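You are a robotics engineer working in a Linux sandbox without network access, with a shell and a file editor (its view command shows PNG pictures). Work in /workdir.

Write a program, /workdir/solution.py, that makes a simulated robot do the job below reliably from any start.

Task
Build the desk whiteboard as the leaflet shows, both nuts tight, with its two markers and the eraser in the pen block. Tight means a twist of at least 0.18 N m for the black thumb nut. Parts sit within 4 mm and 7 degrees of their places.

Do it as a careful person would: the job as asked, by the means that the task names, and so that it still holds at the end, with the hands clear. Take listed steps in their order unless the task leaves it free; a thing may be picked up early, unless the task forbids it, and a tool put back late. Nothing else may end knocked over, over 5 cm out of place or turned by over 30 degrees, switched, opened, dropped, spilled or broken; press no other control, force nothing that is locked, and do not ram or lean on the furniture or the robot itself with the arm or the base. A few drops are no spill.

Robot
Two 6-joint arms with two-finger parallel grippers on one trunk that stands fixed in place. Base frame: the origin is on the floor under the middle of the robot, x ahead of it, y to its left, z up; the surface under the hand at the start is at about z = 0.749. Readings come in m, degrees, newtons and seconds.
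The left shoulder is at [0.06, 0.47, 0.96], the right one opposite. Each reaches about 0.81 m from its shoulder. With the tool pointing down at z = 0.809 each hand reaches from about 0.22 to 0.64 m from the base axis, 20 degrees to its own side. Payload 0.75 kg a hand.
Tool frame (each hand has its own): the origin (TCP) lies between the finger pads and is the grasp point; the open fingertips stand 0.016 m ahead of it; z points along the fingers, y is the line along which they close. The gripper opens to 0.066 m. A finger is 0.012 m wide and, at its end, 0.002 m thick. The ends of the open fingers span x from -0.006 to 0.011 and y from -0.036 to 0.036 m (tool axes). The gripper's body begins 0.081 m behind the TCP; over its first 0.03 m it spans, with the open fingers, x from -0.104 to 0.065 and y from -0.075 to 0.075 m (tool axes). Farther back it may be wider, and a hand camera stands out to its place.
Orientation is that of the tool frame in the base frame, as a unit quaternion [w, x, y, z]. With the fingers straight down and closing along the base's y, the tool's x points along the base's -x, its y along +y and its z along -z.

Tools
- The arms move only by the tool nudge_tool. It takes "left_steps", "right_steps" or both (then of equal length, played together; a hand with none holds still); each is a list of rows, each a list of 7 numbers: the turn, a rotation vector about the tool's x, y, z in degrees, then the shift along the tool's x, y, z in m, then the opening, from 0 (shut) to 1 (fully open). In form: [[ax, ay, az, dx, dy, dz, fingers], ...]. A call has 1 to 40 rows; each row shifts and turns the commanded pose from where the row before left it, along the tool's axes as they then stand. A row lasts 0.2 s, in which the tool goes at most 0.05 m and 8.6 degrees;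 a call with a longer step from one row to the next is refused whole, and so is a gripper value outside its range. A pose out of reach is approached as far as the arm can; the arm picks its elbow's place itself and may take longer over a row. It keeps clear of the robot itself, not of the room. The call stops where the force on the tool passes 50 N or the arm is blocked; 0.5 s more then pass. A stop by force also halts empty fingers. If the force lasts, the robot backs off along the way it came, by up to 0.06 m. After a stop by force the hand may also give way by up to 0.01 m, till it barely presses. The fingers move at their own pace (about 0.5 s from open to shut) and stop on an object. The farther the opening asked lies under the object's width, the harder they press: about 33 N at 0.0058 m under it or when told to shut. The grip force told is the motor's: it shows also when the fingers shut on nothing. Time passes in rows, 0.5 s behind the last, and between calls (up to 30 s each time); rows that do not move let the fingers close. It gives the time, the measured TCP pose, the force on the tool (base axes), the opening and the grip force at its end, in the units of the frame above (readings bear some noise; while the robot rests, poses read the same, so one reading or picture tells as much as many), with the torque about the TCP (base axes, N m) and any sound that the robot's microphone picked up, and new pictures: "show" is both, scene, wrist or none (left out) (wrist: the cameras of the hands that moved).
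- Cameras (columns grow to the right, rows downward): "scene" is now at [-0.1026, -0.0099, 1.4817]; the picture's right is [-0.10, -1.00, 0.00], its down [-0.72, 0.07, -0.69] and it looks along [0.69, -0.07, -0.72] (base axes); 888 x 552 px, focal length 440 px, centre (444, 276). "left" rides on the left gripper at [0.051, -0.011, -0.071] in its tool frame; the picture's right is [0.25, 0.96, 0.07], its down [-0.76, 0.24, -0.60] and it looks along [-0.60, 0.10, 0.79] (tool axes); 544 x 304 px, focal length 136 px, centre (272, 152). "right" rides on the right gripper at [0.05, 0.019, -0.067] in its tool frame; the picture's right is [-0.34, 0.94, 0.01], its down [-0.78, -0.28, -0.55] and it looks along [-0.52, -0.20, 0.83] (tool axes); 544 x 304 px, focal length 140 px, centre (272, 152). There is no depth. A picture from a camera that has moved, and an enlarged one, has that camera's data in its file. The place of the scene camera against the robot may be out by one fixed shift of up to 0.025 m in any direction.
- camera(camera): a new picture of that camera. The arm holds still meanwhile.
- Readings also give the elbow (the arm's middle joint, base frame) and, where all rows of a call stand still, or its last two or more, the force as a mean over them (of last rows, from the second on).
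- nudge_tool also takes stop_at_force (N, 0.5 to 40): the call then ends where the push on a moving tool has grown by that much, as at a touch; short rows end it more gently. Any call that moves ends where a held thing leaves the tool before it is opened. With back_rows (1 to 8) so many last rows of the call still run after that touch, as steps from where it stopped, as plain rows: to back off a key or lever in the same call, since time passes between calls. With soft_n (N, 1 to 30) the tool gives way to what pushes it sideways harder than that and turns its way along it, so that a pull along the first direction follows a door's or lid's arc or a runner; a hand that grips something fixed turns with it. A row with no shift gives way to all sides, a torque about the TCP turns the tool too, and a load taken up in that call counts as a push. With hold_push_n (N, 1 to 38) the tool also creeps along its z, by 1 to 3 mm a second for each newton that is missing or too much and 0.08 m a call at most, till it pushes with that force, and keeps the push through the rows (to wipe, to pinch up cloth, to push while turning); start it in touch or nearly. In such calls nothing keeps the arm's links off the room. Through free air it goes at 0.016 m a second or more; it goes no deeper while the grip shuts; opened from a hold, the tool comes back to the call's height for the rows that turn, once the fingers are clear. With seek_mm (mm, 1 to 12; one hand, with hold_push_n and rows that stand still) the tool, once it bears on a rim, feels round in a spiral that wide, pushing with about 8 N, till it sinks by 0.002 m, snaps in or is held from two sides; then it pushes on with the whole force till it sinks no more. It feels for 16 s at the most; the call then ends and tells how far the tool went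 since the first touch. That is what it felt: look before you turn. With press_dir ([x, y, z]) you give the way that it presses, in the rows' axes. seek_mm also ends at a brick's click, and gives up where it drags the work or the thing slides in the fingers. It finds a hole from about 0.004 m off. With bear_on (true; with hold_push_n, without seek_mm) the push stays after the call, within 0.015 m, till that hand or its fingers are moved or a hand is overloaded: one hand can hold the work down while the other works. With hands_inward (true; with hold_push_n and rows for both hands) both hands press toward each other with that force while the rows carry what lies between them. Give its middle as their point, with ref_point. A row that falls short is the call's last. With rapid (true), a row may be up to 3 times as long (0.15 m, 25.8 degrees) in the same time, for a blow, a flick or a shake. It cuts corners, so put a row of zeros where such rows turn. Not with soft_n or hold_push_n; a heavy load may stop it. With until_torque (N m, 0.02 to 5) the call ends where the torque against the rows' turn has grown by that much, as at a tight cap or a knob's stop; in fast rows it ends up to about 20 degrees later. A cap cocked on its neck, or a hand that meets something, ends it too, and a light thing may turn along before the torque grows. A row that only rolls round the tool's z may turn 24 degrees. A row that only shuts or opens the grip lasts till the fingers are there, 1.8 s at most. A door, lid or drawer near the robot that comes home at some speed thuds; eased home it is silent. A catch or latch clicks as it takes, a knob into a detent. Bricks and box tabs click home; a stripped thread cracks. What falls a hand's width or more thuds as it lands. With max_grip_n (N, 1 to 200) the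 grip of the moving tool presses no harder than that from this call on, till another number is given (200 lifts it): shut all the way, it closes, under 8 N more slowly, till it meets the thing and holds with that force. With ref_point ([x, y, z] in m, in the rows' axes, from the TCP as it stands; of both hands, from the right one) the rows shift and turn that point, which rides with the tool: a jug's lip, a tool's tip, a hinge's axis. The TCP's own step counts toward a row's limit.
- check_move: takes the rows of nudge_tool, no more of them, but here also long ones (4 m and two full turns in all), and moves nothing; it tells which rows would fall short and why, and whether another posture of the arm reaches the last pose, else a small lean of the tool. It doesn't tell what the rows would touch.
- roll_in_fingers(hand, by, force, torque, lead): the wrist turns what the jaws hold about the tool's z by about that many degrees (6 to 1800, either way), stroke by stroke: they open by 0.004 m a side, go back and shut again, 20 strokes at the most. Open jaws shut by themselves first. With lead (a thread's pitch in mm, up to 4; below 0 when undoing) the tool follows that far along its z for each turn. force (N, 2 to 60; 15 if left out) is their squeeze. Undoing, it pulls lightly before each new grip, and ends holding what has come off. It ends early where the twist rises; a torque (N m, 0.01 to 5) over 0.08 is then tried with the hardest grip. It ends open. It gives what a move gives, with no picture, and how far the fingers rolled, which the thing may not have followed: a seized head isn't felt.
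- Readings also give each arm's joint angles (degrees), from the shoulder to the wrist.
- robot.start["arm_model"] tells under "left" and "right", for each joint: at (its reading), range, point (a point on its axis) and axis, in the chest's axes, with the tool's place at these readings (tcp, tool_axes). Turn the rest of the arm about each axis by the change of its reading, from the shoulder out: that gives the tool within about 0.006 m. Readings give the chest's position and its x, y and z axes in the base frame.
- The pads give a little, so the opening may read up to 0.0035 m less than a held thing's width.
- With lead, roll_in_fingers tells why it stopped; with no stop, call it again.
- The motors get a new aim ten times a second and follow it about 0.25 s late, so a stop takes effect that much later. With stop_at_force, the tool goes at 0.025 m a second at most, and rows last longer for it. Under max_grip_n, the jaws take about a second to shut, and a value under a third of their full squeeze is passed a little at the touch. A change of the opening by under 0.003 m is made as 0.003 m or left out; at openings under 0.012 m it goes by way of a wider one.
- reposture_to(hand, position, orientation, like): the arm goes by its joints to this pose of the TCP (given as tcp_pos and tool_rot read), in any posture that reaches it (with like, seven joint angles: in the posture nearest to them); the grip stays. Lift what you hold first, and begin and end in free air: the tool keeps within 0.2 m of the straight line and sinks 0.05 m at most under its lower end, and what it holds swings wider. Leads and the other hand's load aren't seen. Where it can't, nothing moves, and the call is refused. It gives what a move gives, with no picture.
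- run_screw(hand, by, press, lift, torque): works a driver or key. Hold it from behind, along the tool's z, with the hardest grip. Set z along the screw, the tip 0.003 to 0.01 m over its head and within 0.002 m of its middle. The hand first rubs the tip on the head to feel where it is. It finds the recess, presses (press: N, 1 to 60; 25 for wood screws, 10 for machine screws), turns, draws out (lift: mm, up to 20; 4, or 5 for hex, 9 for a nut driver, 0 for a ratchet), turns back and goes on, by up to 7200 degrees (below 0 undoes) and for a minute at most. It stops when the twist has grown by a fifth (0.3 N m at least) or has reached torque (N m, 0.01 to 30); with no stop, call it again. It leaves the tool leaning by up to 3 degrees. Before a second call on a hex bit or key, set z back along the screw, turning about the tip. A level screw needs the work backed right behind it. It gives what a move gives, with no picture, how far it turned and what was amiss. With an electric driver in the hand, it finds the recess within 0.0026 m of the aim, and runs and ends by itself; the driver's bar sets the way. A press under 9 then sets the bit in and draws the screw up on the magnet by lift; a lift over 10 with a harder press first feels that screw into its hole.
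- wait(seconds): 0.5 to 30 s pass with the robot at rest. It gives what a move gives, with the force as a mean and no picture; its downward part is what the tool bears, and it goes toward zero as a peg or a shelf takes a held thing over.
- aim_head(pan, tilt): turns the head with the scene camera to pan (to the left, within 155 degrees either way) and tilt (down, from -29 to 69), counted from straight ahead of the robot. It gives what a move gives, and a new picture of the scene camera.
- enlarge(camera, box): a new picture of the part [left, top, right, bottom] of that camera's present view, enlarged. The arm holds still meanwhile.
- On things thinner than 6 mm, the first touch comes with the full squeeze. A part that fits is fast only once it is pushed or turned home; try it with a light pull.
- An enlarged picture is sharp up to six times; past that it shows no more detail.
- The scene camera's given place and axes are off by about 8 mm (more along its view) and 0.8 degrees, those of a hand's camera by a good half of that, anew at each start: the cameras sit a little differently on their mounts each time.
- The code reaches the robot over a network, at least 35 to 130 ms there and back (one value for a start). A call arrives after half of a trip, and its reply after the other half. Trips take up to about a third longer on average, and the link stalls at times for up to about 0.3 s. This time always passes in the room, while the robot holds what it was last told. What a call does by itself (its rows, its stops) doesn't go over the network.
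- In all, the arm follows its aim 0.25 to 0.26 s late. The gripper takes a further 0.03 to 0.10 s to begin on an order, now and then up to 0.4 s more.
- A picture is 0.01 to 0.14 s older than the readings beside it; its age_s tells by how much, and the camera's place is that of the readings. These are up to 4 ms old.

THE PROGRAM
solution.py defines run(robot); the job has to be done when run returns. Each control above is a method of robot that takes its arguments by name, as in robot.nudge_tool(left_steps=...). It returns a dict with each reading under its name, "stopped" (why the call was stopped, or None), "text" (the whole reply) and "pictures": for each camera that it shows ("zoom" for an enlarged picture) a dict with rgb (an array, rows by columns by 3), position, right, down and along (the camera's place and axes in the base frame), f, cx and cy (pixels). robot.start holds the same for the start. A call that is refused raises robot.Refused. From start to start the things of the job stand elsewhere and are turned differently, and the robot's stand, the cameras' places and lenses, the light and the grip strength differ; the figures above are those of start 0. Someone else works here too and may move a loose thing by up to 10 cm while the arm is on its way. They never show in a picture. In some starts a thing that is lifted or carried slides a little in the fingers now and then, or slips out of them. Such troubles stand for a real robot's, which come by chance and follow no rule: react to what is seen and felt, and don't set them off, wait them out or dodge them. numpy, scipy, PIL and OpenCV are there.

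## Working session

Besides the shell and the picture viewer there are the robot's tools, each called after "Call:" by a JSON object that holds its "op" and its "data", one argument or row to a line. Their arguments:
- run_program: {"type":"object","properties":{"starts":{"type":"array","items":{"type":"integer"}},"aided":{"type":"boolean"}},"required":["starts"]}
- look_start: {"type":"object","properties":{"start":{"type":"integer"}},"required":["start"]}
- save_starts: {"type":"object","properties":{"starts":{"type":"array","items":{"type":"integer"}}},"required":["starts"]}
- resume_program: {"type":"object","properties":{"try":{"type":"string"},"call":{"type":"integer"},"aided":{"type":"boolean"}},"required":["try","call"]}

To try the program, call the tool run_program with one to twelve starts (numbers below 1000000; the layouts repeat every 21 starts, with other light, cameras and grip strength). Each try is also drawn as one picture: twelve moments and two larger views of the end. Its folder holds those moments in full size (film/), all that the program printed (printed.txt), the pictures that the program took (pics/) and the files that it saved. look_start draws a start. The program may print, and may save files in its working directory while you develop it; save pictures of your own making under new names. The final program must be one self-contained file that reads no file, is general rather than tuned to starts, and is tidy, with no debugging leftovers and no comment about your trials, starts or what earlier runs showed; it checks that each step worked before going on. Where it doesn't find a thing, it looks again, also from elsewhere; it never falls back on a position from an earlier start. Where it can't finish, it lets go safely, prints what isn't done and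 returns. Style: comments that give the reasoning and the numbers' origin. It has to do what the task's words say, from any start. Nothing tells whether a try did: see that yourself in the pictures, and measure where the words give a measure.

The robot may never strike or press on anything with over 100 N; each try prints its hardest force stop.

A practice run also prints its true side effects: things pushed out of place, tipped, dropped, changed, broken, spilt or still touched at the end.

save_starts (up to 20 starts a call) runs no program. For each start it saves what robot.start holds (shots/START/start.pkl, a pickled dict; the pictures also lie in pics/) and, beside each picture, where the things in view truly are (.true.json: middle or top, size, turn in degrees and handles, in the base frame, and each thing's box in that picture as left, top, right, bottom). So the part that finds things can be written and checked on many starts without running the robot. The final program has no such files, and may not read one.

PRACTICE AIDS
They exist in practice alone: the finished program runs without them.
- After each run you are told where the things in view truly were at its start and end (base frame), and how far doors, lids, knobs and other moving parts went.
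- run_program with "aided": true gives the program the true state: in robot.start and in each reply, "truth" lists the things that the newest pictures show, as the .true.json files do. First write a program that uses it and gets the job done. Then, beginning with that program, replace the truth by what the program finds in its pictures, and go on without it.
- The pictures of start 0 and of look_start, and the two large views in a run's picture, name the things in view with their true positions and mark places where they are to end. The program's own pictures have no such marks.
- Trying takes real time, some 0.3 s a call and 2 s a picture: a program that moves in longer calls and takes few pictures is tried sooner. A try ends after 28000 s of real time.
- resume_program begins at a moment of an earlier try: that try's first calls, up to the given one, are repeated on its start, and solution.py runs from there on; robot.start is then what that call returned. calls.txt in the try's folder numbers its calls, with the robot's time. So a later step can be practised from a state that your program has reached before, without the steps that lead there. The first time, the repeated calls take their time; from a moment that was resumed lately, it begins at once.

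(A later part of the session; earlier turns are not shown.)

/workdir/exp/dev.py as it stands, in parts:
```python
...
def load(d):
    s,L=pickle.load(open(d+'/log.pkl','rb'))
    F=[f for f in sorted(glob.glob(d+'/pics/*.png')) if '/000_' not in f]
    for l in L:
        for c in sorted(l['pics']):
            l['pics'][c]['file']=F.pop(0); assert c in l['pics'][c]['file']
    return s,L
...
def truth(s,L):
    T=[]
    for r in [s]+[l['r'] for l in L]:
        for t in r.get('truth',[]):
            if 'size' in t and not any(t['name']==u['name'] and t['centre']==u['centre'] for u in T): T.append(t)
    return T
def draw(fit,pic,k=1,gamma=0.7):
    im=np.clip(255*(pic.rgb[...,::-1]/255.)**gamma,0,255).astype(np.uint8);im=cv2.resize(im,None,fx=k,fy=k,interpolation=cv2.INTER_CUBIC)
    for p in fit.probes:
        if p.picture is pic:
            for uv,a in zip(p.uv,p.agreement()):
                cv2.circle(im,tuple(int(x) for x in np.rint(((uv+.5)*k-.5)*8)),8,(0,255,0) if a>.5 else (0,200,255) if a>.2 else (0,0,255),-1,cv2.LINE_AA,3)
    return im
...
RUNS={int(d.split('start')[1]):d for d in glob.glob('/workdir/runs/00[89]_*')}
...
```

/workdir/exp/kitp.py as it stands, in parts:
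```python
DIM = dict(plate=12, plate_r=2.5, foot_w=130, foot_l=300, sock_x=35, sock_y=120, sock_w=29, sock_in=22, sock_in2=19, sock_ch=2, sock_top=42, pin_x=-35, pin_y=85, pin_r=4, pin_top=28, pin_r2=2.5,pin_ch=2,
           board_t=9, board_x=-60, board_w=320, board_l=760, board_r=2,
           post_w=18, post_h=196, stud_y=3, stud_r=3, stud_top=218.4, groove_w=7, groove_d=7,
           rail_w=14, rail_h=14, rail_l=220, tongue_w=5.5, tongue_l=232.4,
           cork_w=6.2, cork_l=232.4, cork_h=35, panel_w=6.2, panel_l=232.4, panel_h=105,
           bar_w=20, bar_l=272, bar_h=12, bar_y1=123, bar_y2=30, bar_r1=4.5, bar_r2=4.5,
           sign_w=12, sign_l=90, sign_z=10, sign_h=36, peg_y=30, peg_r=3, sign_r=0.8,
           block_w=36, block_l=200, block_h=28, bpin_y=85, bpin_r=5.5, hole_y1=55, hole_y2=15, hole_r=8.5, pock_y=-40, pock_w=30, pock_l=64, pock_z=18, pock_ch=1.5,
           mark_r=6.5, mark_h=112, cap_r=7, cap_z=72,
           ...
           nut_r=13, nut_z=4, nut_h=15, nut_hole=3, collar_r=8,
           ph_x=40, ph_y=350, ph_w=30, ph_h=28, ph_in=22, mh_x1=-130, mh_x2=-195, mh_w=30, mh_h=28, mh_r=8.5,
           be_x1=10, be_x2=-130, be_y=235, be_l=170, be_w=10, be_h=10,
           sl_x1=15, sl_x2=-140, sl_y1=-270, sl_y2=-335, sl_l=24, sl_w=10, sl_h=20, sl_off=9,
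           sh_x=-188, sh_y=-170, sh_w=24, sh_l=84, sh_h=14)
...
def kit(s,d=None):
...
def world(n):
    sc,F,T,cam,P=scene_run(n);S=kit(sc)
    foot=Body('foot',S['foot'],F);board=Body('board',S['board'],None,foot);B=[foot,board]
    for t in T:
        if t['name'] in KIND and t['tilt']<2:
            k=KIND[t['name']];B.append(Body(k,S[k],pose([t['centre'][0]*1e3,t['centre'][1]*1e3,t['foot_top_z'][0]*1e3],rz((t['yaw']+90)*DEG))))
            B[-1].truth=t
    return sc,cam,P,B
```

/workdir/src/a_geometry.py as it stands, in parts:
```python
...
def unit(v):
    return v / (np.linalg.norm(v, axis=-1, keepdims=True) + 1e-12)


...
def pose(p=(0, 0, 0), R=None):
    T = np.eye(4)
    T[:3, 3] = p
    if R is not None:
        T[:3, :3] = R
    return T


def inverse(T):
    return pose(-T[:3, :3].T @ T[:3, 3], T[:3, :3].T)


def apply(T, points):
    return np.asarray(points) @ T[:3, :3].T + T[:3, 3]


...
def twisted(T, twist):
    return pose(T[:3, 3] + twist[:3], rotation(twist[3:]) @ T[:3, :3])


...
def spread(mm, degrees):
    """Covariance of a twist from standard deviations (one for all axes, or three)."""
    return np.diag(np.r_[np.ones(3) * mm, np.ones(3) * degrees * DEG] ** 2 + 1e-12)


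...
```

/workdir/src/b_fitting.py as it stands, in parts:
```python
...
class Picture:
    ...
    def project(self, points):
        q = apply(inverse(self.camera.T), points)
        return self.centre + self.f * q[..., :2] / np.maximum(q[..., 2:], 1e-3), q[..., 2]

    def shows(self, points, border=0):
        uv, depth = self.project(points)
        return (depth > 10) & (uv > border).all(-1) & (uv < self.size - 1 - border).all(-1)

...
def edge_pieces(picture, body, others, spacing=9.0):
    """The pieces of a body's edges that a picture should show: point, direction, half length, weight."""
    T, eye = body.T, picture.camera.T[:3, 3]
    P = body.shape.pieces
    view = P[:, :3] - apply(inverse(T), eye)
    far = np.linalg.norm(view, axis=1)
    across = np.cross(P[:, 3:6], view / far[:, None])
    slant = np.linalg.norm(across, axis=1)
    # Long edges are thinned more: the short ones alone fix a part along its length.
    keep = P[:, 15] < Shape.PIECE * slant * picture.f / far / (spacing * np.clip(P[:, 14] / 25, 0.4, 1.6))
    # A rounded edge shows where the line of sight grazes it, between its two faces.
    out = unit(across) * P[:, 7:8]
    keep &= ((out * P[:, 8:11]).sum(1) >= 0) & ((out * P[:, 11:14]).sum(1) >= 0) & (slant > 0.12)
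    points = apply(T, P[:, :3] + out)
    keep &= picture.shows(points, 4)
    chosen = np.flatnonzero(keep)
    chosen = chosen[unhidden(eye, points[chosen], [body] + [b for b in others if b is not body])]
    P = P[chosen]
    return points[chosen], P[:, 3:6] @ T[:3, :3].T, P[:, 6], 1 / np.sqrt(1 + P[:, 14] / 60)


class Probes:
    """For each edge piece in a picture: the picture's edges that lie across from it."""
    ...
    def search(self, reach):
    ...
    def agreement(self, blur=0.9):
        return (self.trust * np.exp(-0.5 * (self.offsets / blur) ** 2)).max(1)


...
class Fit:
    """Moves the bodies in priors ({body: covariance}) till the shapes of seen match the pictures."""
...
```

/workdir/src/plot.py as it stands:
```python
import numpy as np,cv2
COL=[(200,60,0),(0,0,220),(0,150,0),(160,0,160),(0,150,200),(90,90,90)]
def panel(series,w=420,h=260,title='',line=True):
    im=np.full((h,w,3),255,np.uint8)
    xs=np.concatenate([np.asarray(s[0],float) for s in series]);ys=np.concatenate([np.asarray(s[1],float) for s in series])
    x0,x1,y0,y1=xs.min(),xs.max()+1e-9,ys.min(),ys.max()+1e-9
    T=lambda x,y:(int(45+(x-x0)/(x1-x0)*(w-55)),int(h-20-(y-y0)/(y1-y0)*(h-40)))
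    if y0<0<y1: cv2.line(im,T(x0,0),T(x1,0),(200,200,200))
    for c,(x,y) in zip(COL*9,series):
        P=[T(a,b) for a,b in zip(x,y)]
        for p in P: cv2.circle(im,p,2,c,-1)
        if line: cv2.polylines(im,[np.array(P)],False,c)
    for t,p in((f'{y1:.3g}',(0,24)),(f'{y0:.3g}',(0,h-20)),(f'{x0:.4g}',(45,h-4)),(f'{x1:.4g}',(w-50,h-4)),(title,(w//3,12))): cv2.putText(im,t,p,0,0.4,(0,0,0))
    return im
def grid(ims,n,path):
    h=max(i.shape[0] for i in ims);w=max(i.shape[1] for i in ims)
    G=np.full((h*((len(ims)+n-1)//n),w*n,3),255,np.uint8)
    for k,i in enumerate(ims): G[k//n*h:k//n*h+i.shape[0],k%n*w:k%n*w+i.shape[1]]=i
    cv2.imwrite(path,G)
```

View /workdir/v/p.png

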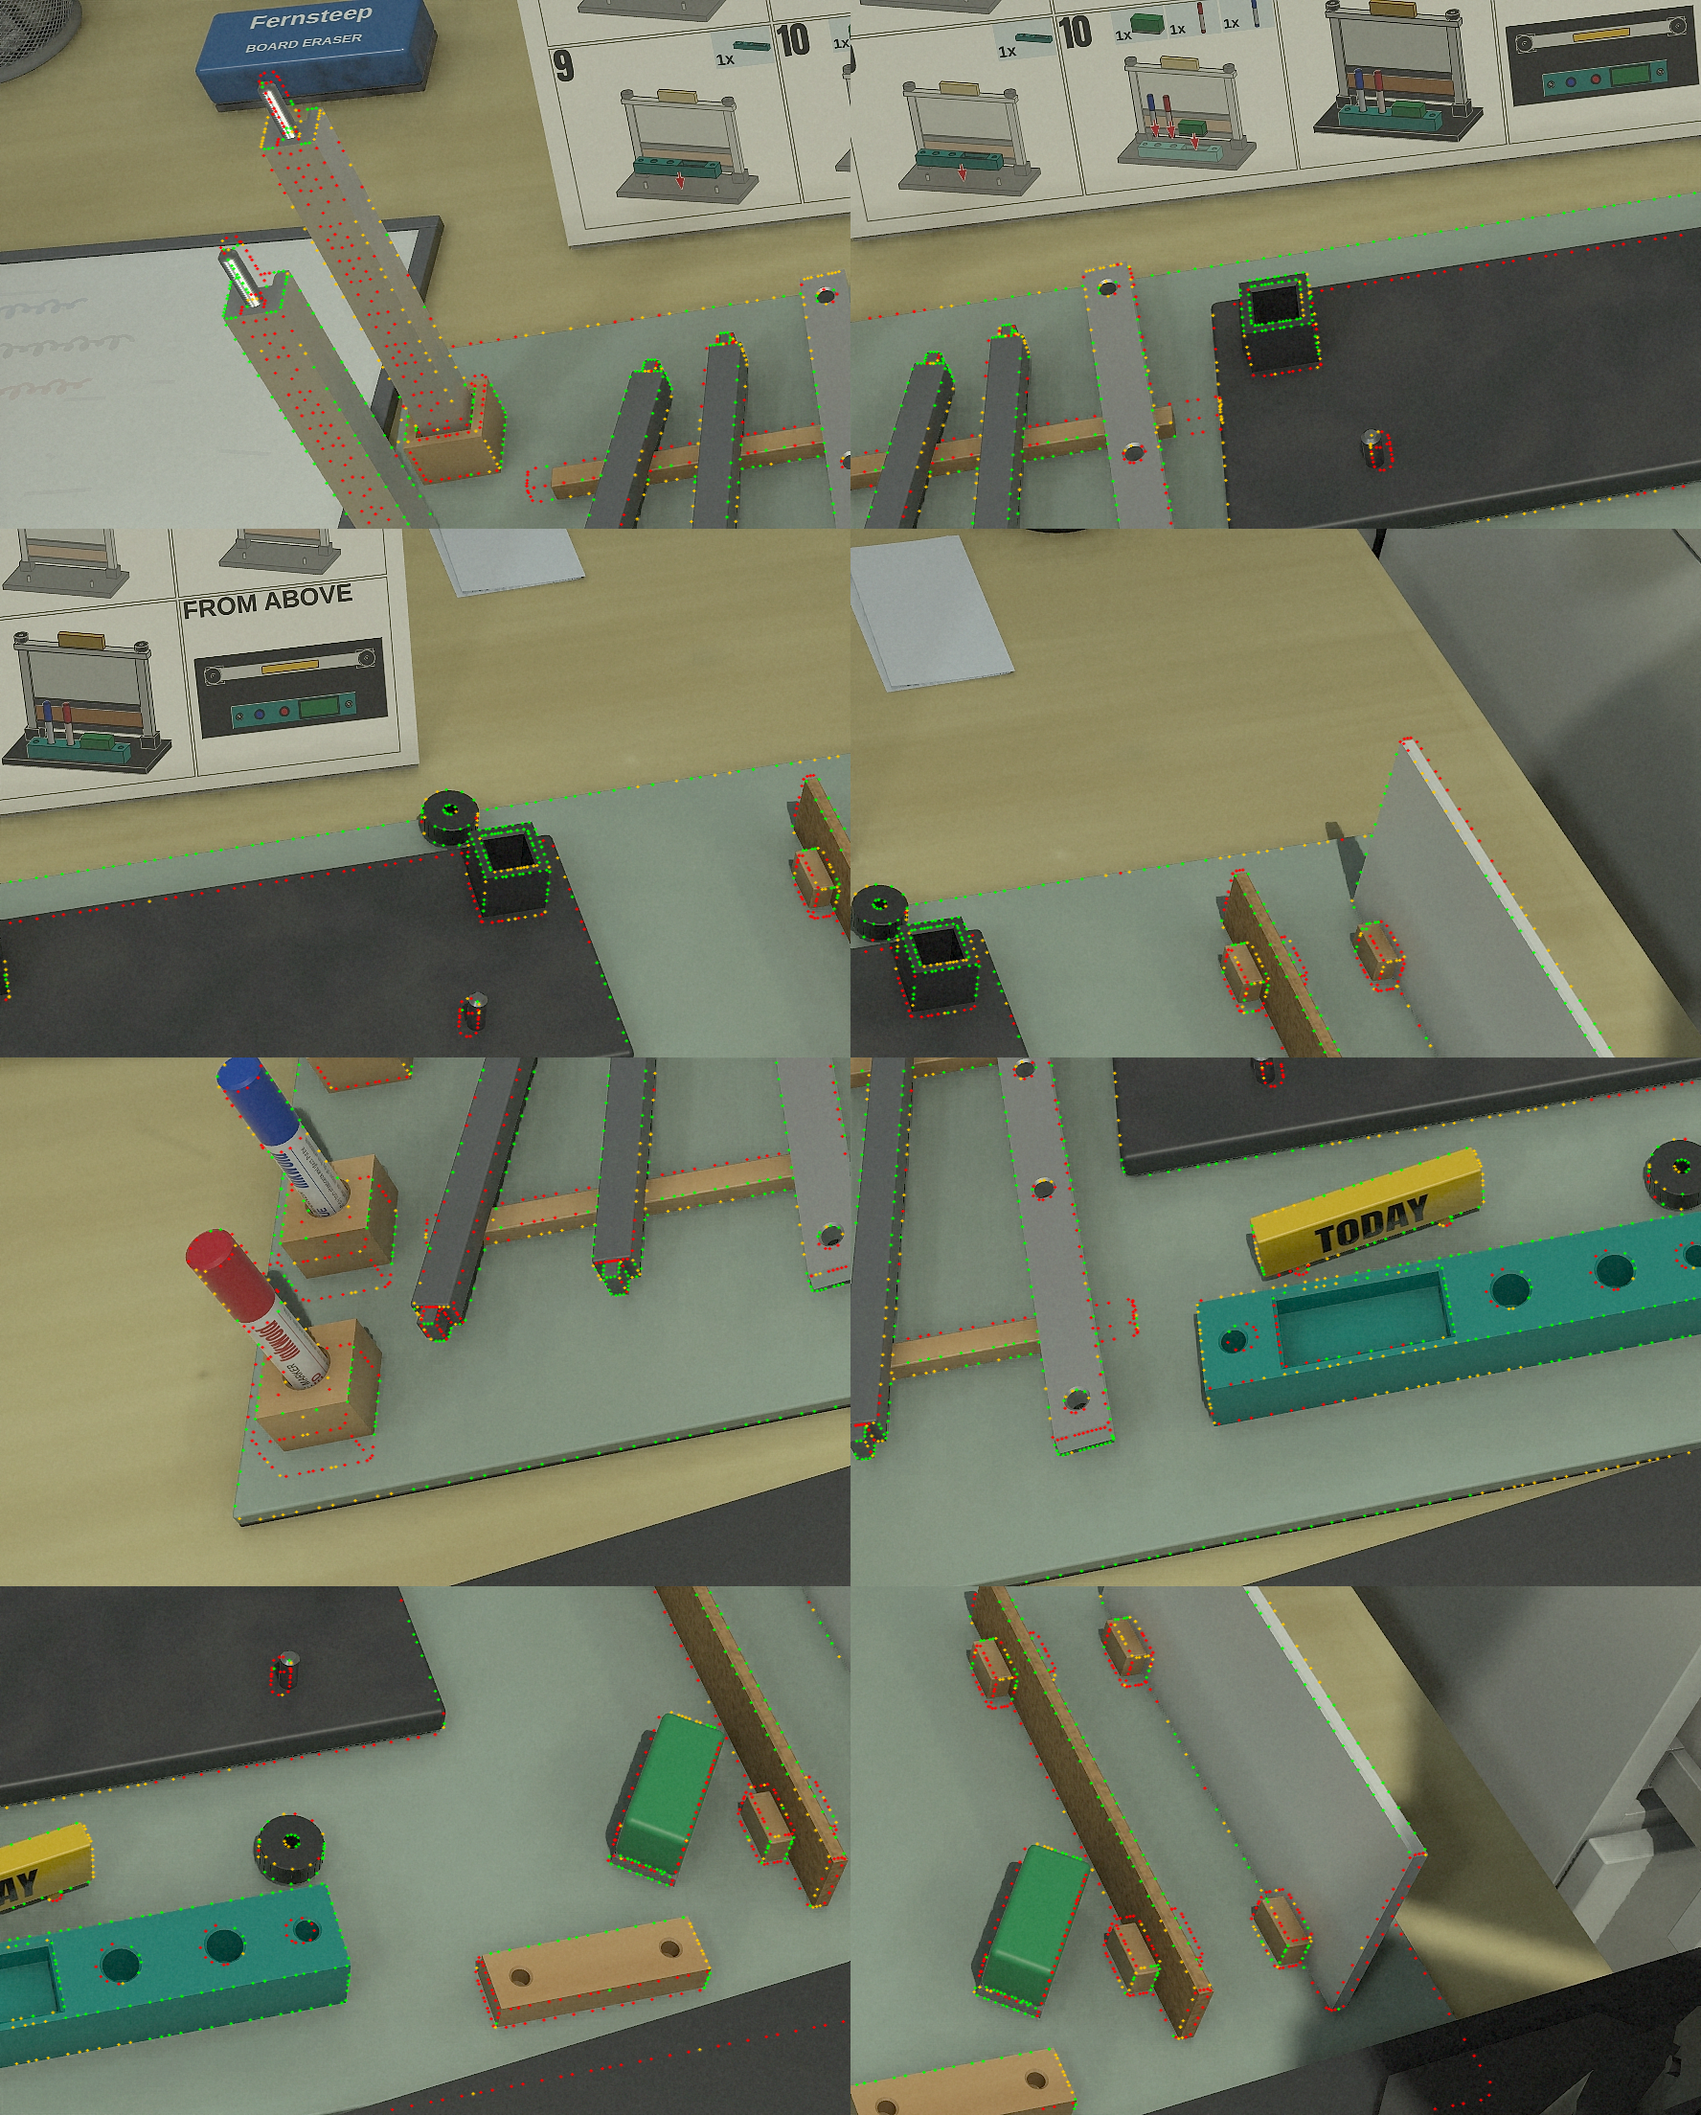

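```bash
cd /workdir && python3 - <<'E'
s=open('exp/kitp.py').read()
s=s.replace("plate=12,","plate=14,").replace("pin_y=85, pin_r=4, pin_top=28","pin_y=88, pin_r=4, pin_top=28").replace("mh_x1=-130, mh_x2=-195","mh_x1=-120, mh_x2=-185").replace("be_y=235, be_l=170, be_w=10","be_y=238, be_l=145, be_w=8").replace("bpin_y=85","bpin_y=88").replace("sl_h=20, sl_off=9","sl_h=16, sl_off=9").replace("sl_x1=15, sl_x2=-140","sl_x1=17, sl_x2=-138").replace("ph_h=28","ph_h=24").replace("stud_top=218.4","stud_top=216")
s=s.replace("rz((t['yaw']+90)*DEG))))","rz((t['yaw']+(-90 if k=='post' else 90))*DEG))))")
open('exp/kitp.py','w').write(s)
s=open('src/b_fitting.py').read()
s=s.replace("    P = P[chosen]\n    return points[chosen], P[:, 3:6] @ T[:3, :3].T, P[:, 6], 1 / np.sqrt(1 + P[:, 14] / 60)","    P = P[chosen]\n    return points[chosen], P[:, 3:6] @ T[:3, :3].T, P[:, 6], 1 / np.sqrt(1 + P[:, 14] / 60)")
open('src/b_fitting.py','w').write(s)
E
cat > exp/fitdim.py <<'E'
exec(open('/workdir/exp/dev.py').read());exec(open('/workdir/exp/kitp.py').read())
from scipy.spatial import cKDTree
FIX=set('foot_w foot_l sock_top board_w board_l post_w rail_w rail_h tongue_l cork_l cork_h panel_l panel_h bar_w bar_l bar_h sign_h block_w block_l block_h er_h nut_h mark_h board_x sock_in2 sock_ch pin_r2 pin_ch pock_z pock_ch be_h'.split())
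names=[k for k in DIM if k not in FIX]
def rim(shape,body,eye):
    P=shape.pieces;view=P[:,:3]-apply(inverse(body.T),eye);return apply(body.T,P[:,:3]+unit(np.cross(P[:,3:6],view))*P[:,7:8])
W=[]
for n in (8,1,5,10,14,15,16,19):
    sc,cam,P,B=world(n)
    Fit(P[1:2],B,B,{cam:spread(15,1.2)},tries=24);Fit(P[4:],B,B,{cam:spread(3,.3)},tries=12)
    W.append([n,sc,cam,P[4:],B])
for it,blur in enumerate(eval(sys.argv[1])):
    H=np.eye(len(names))/1.0**2;g=np.zeros(len(names));sup={}
    for w in W:
        n,sc,cam,P,B=w
        S=kit(sc);Sd=[kit(sc,{**DIM,k:DIM[k]+1e-3}) for k in names];Ss=kit(sc*(1+1e-4))
        for b in B: b.shape=S[b.name]
        for b in B[2:]: Fit(P,[b],B,{b:spread([1,1,.1],[.1,.1,.6])},tries=4,rounds=1)
        free=[cam]+B[2:];pr=[spread(10,1)]+[spread([1,1,.05],[.05,.05,.6] if b.name not in('post','marker','cork','panel') else .4) for b in B[2:]]
        rows=[];
        for p in P:
            for b in B:
                q=Probes(p,b,B,free,9)
                if not len(q.uv): continue
                q.search(max(4,2.5*blur));sup.setdefault(b.name,[]).extend(q.agreement())
                eye=cam.T[:3,3];base=rim(b.shape,b,eye);idx=cKDTree(base).query(q.points)[1];J=np.zeros((len(idx),len(names)+1))
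                for k,s2 in enumerate(Sd+[Ss]):
                    s2=s2[b.name]
                    if len(s2.pieces)!=len(base) or np.array_equal(s2.pieces,b.shape.pieces): continue
                    J[:,k]=((p.project(rim(s2,b,eye)[idx])[0]-q.uv)*q.normal).sum(1)/(1e-3 if k<len(names) else 1e-4)
                like=q.trust*np.exp(-.5*(q.offsets/blur)**2);tot=like.sum(1)+1e-9
                rows.append((np.hstack([J,q.jacobian]),(like*q.offsets).sum(1)/tot,q.weight*tot/(tot+.4)/blur**2))
        J,r,wt=(np.concatenate(x) for x in zip(*rows));A=(J.T*wt)@J;bb=J.T@(wt*r);m=len(names)
        A[m,m]+=1/.0004**2
        for k,c in enumerate(pr): A[m+1+6*k:m+7+6*k,m+1+6*k:m+7+6*k]+=np.linalg.inv(c)
        Ci=np.linalg.inv(A[m:,m:]);H+=A[:m,:m]-A[:m,m:]@Ci@A[m:,:m];g+=bb[:m]-A[:m,m:]@Ci@bb[m:];w[5:]=[(Ci,A[m:,:m],bb[m:],free)]
    x=np.linalg.solve(H,g)
    for w in W:
        Ci,A,bb,free=w[5];y=Ci@(bb-A@x);w[1]*=1+y[0]
        for k,b in enumerate(free): b.T=twisted(b.T,y[1+6*k:7+6*k])
    for k,v in zip(names,x): DIM[k]+=v*1.3
    print(it,blur,' '.join(f'{k}:{np.mean(v):.2f}' for k,v in sup.items()),flush=True)
sd=np.sqrt(np.diag(np.linalg.inv(H)))
print(', '.join(f'{k}={DIM[k]:.2f}'+('?' if s>.15 else '') for k,s in zip(names,sd)))
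json.dump(DIM,open('exp/dim.json','w'))
print([(w[0],round(w[1]*760,1)) for w in W])
n,sc,cam,P,B=W[0][:5];f=Fit(P,B,B,{},rounds=0)
grid([draw(f,P[i]) for i in (0,1,4,5,6,7)],2,'v/p.png')
E
time python3 exp/fitdim.py "[4,4,3,3,2,2,1.5,1.5,1,1]"
```

```text
0 4 board:0.44 post:0.80 rail:0.70 bar:0.85 foot:0.56 cork:0.70 nut:0.71 panel:0.81 marker:0.77 sign:0.89 block:0.80 eraser:0.71Traceback (most recent call last):
  File "/workdir/exp/fitdim.py", line 15, in <module>
    n,sc,cam,P,B=w
    ^^^^^^^^^^^^
ValueError: too many values to unpack (expected 5)

real	0m33.453s
user	0m36.306s
sys	0m1.063s
```

View /workdir/v/p.png

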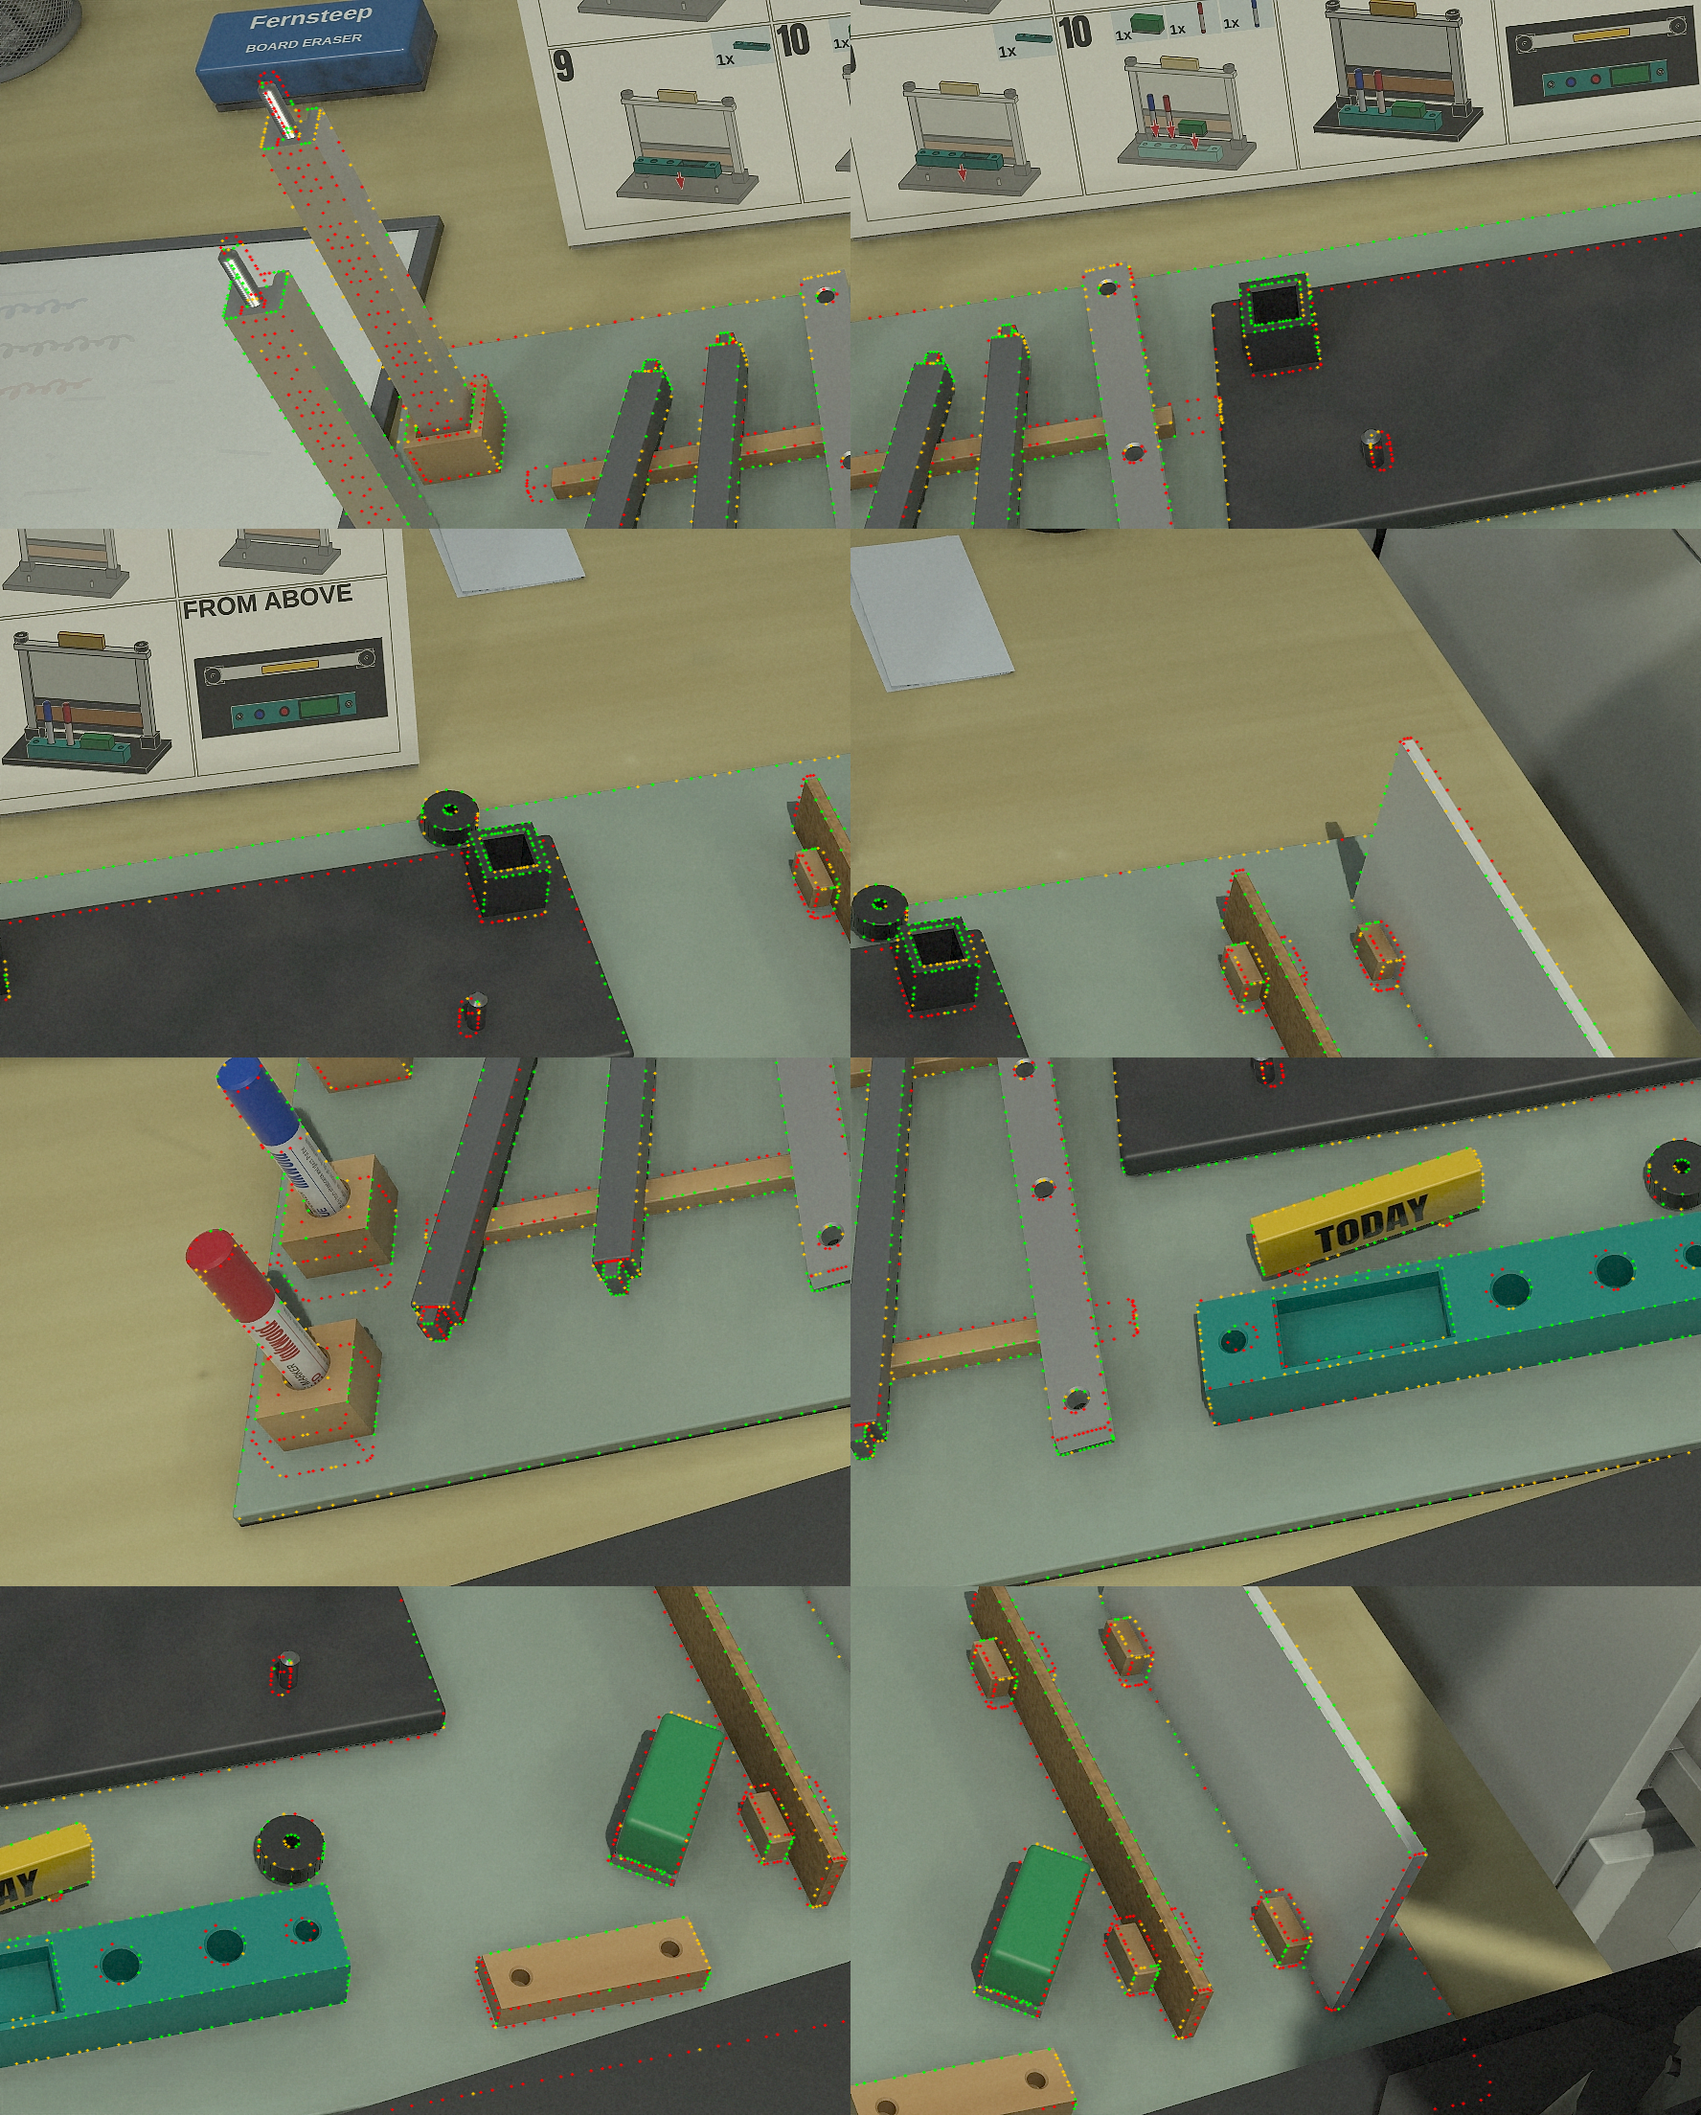

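```bash
cd /workdir && sed -i 's/        n,sc,cam,P,B=w$/        n,sc,cam,P,B=w[:5]/' exp/fitdim.py && export OMP_NUM_THREADS=1 OPENBLAS_NUM_THREADS=1 && time python3 exp/fitdim.py "[4,4,3,3,2,2,1.5,1.5,1,1]"
```

```text
0 4 board:0.44 post:0.80 rail:0.70 bar:0.85 foot:0.56 cork:0.70 nut:0.71 panel:0.81 marker:0.77 sign:0.89 block:0.80 eraser:0.71
1 4 board:0.49 post:0.76 rail:0.71 bar:0.79 foot:0.63 cork:0.78 nut:0.76 panel:0.76 marker:0.75 sign:0.87 block:0.80 eraser:0.69
2 3 board:0.55 post:0.76 rail:0.72 bar:0.79 foot:0.65 cork:0.81 nut:0.77 panel:0.67 marker:0.71 sign:0.83 block:0.81 eraser:0.67
3 3 board:0.66 post:0.77 rail:0.72 bar:0.80 foot:0.76 cork:0.84 nut:0.78 panel:0.78 marker:0.75 sign:0.87 block:0.82 eraser:0.73
4 2 board:0.73 post:0.77 rail:0.72 bar:0.80 foot:0.77 cork:0.86 nut:0.78 panel:0.79 marker:0.77 sign:0.87 block:0.82 eraser:0.74
5 2 board:0.81 post:0.78 rail:0.72 bar:0.81 foot:0.79 cork:0.87 nut:0.77 panel:0.85 marker:0.79 sign:0.91 block:0.84 eraser:0.81
6 1.5 board:0.81 post:0.78 rail:0.72 bar:0.81 foot:0.82 cork:0.88 nut:0.77 panel:0.85 marker:0.82 sign:0.91 block:0.85 eraser:0.82
7 1.5 board:0.83 post:0.79 rail:0.72 bar:0.82 foot:0.86 cork:0.88 nut:0.78 panel:0.86 marker:0.83 sign:0.92 block:0.86 eraser:0.82
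8 1 board:0.84 post:0.79 rail:0.72 bar:0.82 foot:0.87 cork:0.88 nut:0.78 panel:0.86 marker:0.84 sign:0.92 block:0.86 eraser:0.82
9 1 board:0.87 post:0.81 rail:0.72 bar:0.84 foot:0.88 cork:0.89 nut:0.78 panel:0.86 marker:0.84 sign:0.93 block:0.86 eraser:0.83
plate=16.05, plate_r=3.71, sock_x=34.95, sock_y=120.00, sock_w=28.92, sock_in=21.55, pin_x=-36.19, pin_y=87.96, pin_r=3.90, pin_top=32.43, board_t=9.55, board_r=1.72, post_h=195.56?, stud_y=2.57, stud_r=2.51, stud_top=215.50?, groove_w=6.91, groove_d=5.80, rail_l=220.81, tongue_w=5.75, cork_w=5.71, panel_w=5.97, bar_y1=122.99, bar_y2=29.97, bar_r1=4.50, bar_r2=4.48, sign_w=12.50?, sign_l=90.44?, sign_z=8.90?, peg_y=29.87, peg_r=2.90, sign_r=2.15?, bpin_y=87.78, bpin_r=4.69, hole_y1=55.72, hole_y2=15.82, hole_r=7.06, pock_y=-39.31, pock_w=30.41, pock_l=62.92, mark_r=6.44, cap_r=6.85, cap_z=67.64?, er_w=25.42, er_l=59.41?, er_r=1.84?, felt=7.16, felt_w=25.47, felt_l=58.44, nut_r=13.09, nut_z=2.77, nut_hole=3.25, collar_r=8.00?, ph_x=39.97, ph_y=350.00, ph_w=31.32, ph_h=25.95, ph_in=22.05, mh_x1=-119.99, mh_x2=-184.98, mh_w=30.07, mh_h=28.01, mh_r=7.85, be_x1=9.63, be_x2=-130.30, be_y=239.83, be_l=139.53, be_w=9.47, sl_x1=20.15, sl_x2=-139.85, sl_y1=-270.03, sl_y2=-335.10, sl_l=23.80, sl_w=9.76, sl_h=13.29, sl_off=8.53, sh_x=-187.97, sh_y=-169.96, sh_w=23.30, sh_l=83.34, sh_h=13.95
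[(8, np.float64(759.1)), (1, np.float64(714.1)), (5, np.float64(753.1)), (10, np.float64(718.1)), (14, np.float64(725.1)), (15, np.float64(724.1)), (16, np.float64(719.0)), (19, np.float64(745.2))]
real	3m39.367s
user	3m38.360s
sys	0m0.824s
```

```bash
cd /workdir
cat > /tmp/a.py <<'E'
exec(open('/workdir/exp/dev.py').read());exec(open('/workdir/exp/kitp.py').read())
def crop(pic,P,w=50,k=5,gamma=.7,pts=None):
    uv=np.rint(pic.project(P)[0]).astype(int);a=np.clip(uv-w,0,pic.size-2*w)
    im=pic.rgb[a[1]:a[1]+2*w,a[0]:a[0]+2*w,::-1];im=np.clip(255*(im/max(60,np.percentile(im,98)))**gamma*.9,0,255).astype(np.uint8)
    im=cv2.resize(im,None,fx=k,fy=k,interpolation=cv2.INTER_CUBIC)
    if pts is not None:
        for u in pic.project(pts)[0]: cv2.circle(im,tuple(int(x) for x in np.rint(((u-a+.5)*k-.5)*8)),8,(0,0,255),-1,cv2.LINE_AA,3)
    return im
ims=[]
for n in (1,5,10,14,15,16):
    sc,cam,P,B=world(n)
    Fit(P[1:2],B,B,{cam:spread(15,1.2)},tries=24);Fit(P[4:],B,B,{cam:spread(3,.3)},tries=12)
    for b in B:
        if b.name=='post':
            Fit(P[4:],[b],B,{b:spread([1,1,.1],[.3,.3,.6])},tries=4)
            X=apply(b.T,[0,0,203*sc])
            if P[4].shows(X,30):
                c=apply(b.T,np.array([[i*9,j*9,196] for i in(-1,1) for j in (-1,1)]+[[0,3,218.4],[3.5,-3,196],[-3.5,-3,196],[3.5,-9,196],[-3.5,-9,196]])*sc)
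                ims.append(crop(P[4],X,55,4,pts=c))
grid(ims[:12],4,'v/p.png')
E
python3 /tmp/a.py
```

```text
(no output)
```

View /workdir/v/p.png

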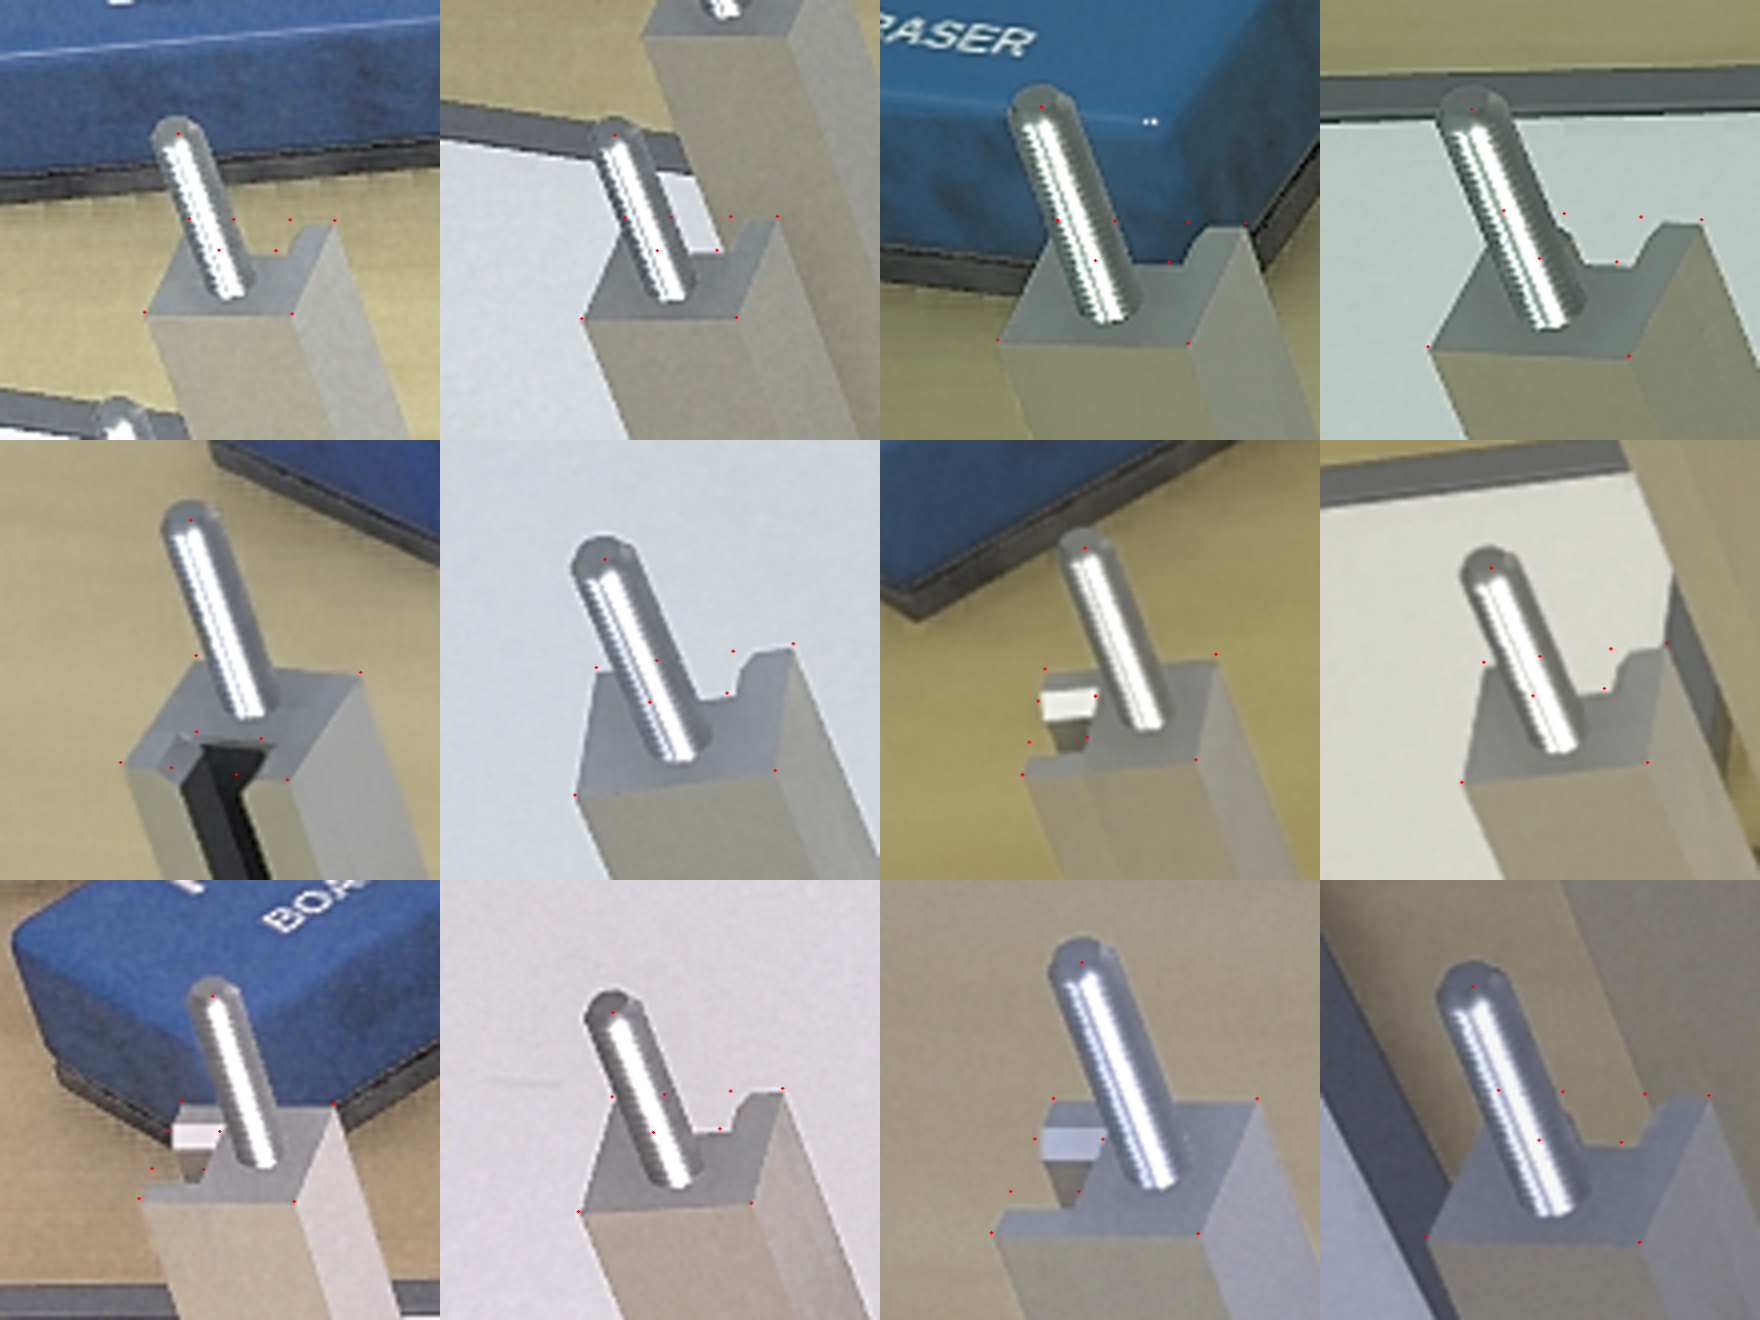

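```bash
cd /workdir
cat > /tmp/a.py <<'E'
exec(open('/workdir/exp/dev.py').read())
for n in sorted(RUNS):
    s,L=load(RUNS[n]);T=truth(s,L);f=[t for t in T if 'foot' in t['name']][0];sc=[t for t in T if 'framing' in t['name']][0]['size'][0]/.76
    F=pose([f['centre'][0]*1000,f['centre'][1]*1000,f['foot_top_z'][0]*1000],rz((f['yaw']+90)*DEG))
    o=f"{n:2d} s={sc:.2f} foot {F[0,3]:.0f},{F[1,3]:.0f},{f['yaw']+90:.0f}"
    for t in T:
        if any(k in t['name'] for k in('leaflet','nut','sign','eraser','block')):
            p=apply(inverse(F),np.array(t['centre'])*1000);o+=f" |{t['name'].split()[-1][:4]} {p[0]:.0f},{p[1]:.0f}"
            if 'leaf' in t['name']: o+=f",{t['yaw']-f['yaw']:.0f},{t['size'][1]}"
    print(o)
print({t['name'] for t in T})
E
python3 /tmp/a.py; cat runs/006_start3/calls.txt | sed -n 60,70p | cut -c1-250; python3 -c "
import pickle
s,L=pickle.load(open('/workdir/runs/006_start3/log.pkl','rb'))
print([l['r']['text'] for l in L if l['name']=='reposture_to'][0][:900])"
```

```text
 0 s=0.99 foot 453,-91,6 |sign -209,-141 |bloc -174,22 |eras -118,-131 |nut 53,-194 |leaf 275,108,0,0.193
 1 s=0.94 foot 564,-15,-1 |sign 4,-382 |bloc -161,19 |eras 28,-201 |nut -103,-59 |nut -94,47
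 2 s=0.96 foot 500,-40,1 |sign -188,-117 |bloc -184,55 |eras -140,-350 |nut -120,-116 |nut 7,-205
 3 s=0.99 foot 494,30,-2 |sign -191,-100 |bloc -159,61 |eras 13,-370 |nut -237,-216 |nut 80,-171
 4 s=0.92 foot 463,110,6 |sign -96,-199 |bloc -148,6 |eras -216,-275 |nut -219,-45 |nut 31,-186
 5 s=0.99 foot 531,-9,-4 |sign 9,-288 |bloc -218,36 |eras -122,-131 |nut -36,-222 |nut -108,94
 6 s=0.99 foot 524,100,5 |sign 93,-284 |bloc -171,44 |eras -23,-206 |nut -182,-84 |nut -92,-103
 7 s=0.95 foot 567,27,4 |sign -180,-162 |bloc -186,10 |eras 112,-217 |nut -86,-204 |nut -143,-156
 8 s=1.00 foot 437,-164,-6 |sign -113,55 |bloc -159,24 |eras -122,-224 |nut 89,-107 |nut -112,-70
 9 s=0.99 foot 489,-60,5 |bloc -114,-13 |eras -216,-57 |nut -170,-86 |nut 98,-164
10 s=0.94 foot 496,4,-6 |sign -139,-142 |bloc -161,23 |eras -225,-250 |nut -94,-36 |nut -226,-81
11 s=0.99 foot 514,-25,4 |sign -132,52 |bloc -94,-22 |eras -181,-29 |nut -197,-299 |nut 110,-203
12 s=0.95 foot 459,-57,6 |sign -131,16 |bloc -221,59 |eras -94,-384 |nut -103,-72 |nut -94,-168
14 s=0.95 foot 554,-69,4 |sign -180,-162 |bloc -160,1 |eras 55,-207 |nut -41,-390 |nut 106,-120
15 s=0.95 foot 535,65,5 |sign -147,-220 |bloc -162,50 |eras -121,-158 |nut -27,-293 |nut -100,107
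16 s=0.95 foot 490,102,6 |sign -146,-195 |bloc -199,31 |eras -62,-221 |nut -161,-343 |leaf 223,139,-1,0.193 |nut 67,-353
17 s=0.94 foot 537,-86,0 |sign -87,-196 |bloc -143,37 |eras 82,-284 |nut 101,-123
18 s=0.97 foot 485,-13,6 |sign -234,11 |bloc -114,48 |eras -211,-307 |nut 110,-156 |leaf 235,121,3,0.193 |nut 12,-386
19 s=0.98 foot 564,-113,-6 |sign -97,-291 |bloc -171,34 |eras -109,-365 |nut -158,-87 |nut 106,-284
34 s=0.99 foot 535,-46,7 |sign -214,-103 |bloc -172,42 |eras -92,-187 |nut 85,-167
{'slim red marker', 'green eraser', 'slim blue marker', 'cork strip', 'top bar', 'grooved post', 'pen block', 'yellow sign', 'black thumb nut', 'white panel', 'framing board', 'cross rail', 'memo board foot'}
60 106.9 s nudge_tool
61 108.0 s wait
62 108.1 s camera
63 108.2 s enlarge
64 110.1 s nudge_tool
65 111.0 s nudge_tool
66 113.5 s reposture_to
67 115.3 s nudge_tool
68 116.4 s wait
69 116.5 s camera
70 116.7 s enlarge
t: 6.8
left_tcp_pos: [0.4978, 0.1019, 1.0889]
left_tool_rot: [0.328, 0.241, 0.913, -0.024]
left_ft_force: [-8.0, 8.5, -4.2]
left_ft_torque: [0.16, 0.27, 0.11]
left_finger_gap: 0.066
left_grip_force: 0.1
left_joint angles: [45.6, 20.2, 0.0, 65.2, -18.6, 60.7, 20.3]
left_elbow: [0.1711, 0.3559, 1.2208]
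right_tcp_pos: [0.2983, -0.622, 1.1421]
right_tool_rot: [0.0, 0.001, 1.0, 0.013]
right_ft_force: [-5.6, 5.6, -8.6]
right_ft_torque: [-0.24, -0.19, -0.04]
right_finger_gap: 0.066
right_grip_force: 0.1
right_joint angles: [-33.4, -12.1, 0.0, 87.4, 1.2, 105.5, -33.0]
right_elbow: [0.0559, -0.467, 1.2662]
chest position: [0.0, 0.0, 0.9598]
chest axes: [[1.0, 0.0, 0.0], [0.0, 1.0, 0.0], [0.0, 0.0, 1.0]]
head pan, tilt: [-3.8, 49.8]
```

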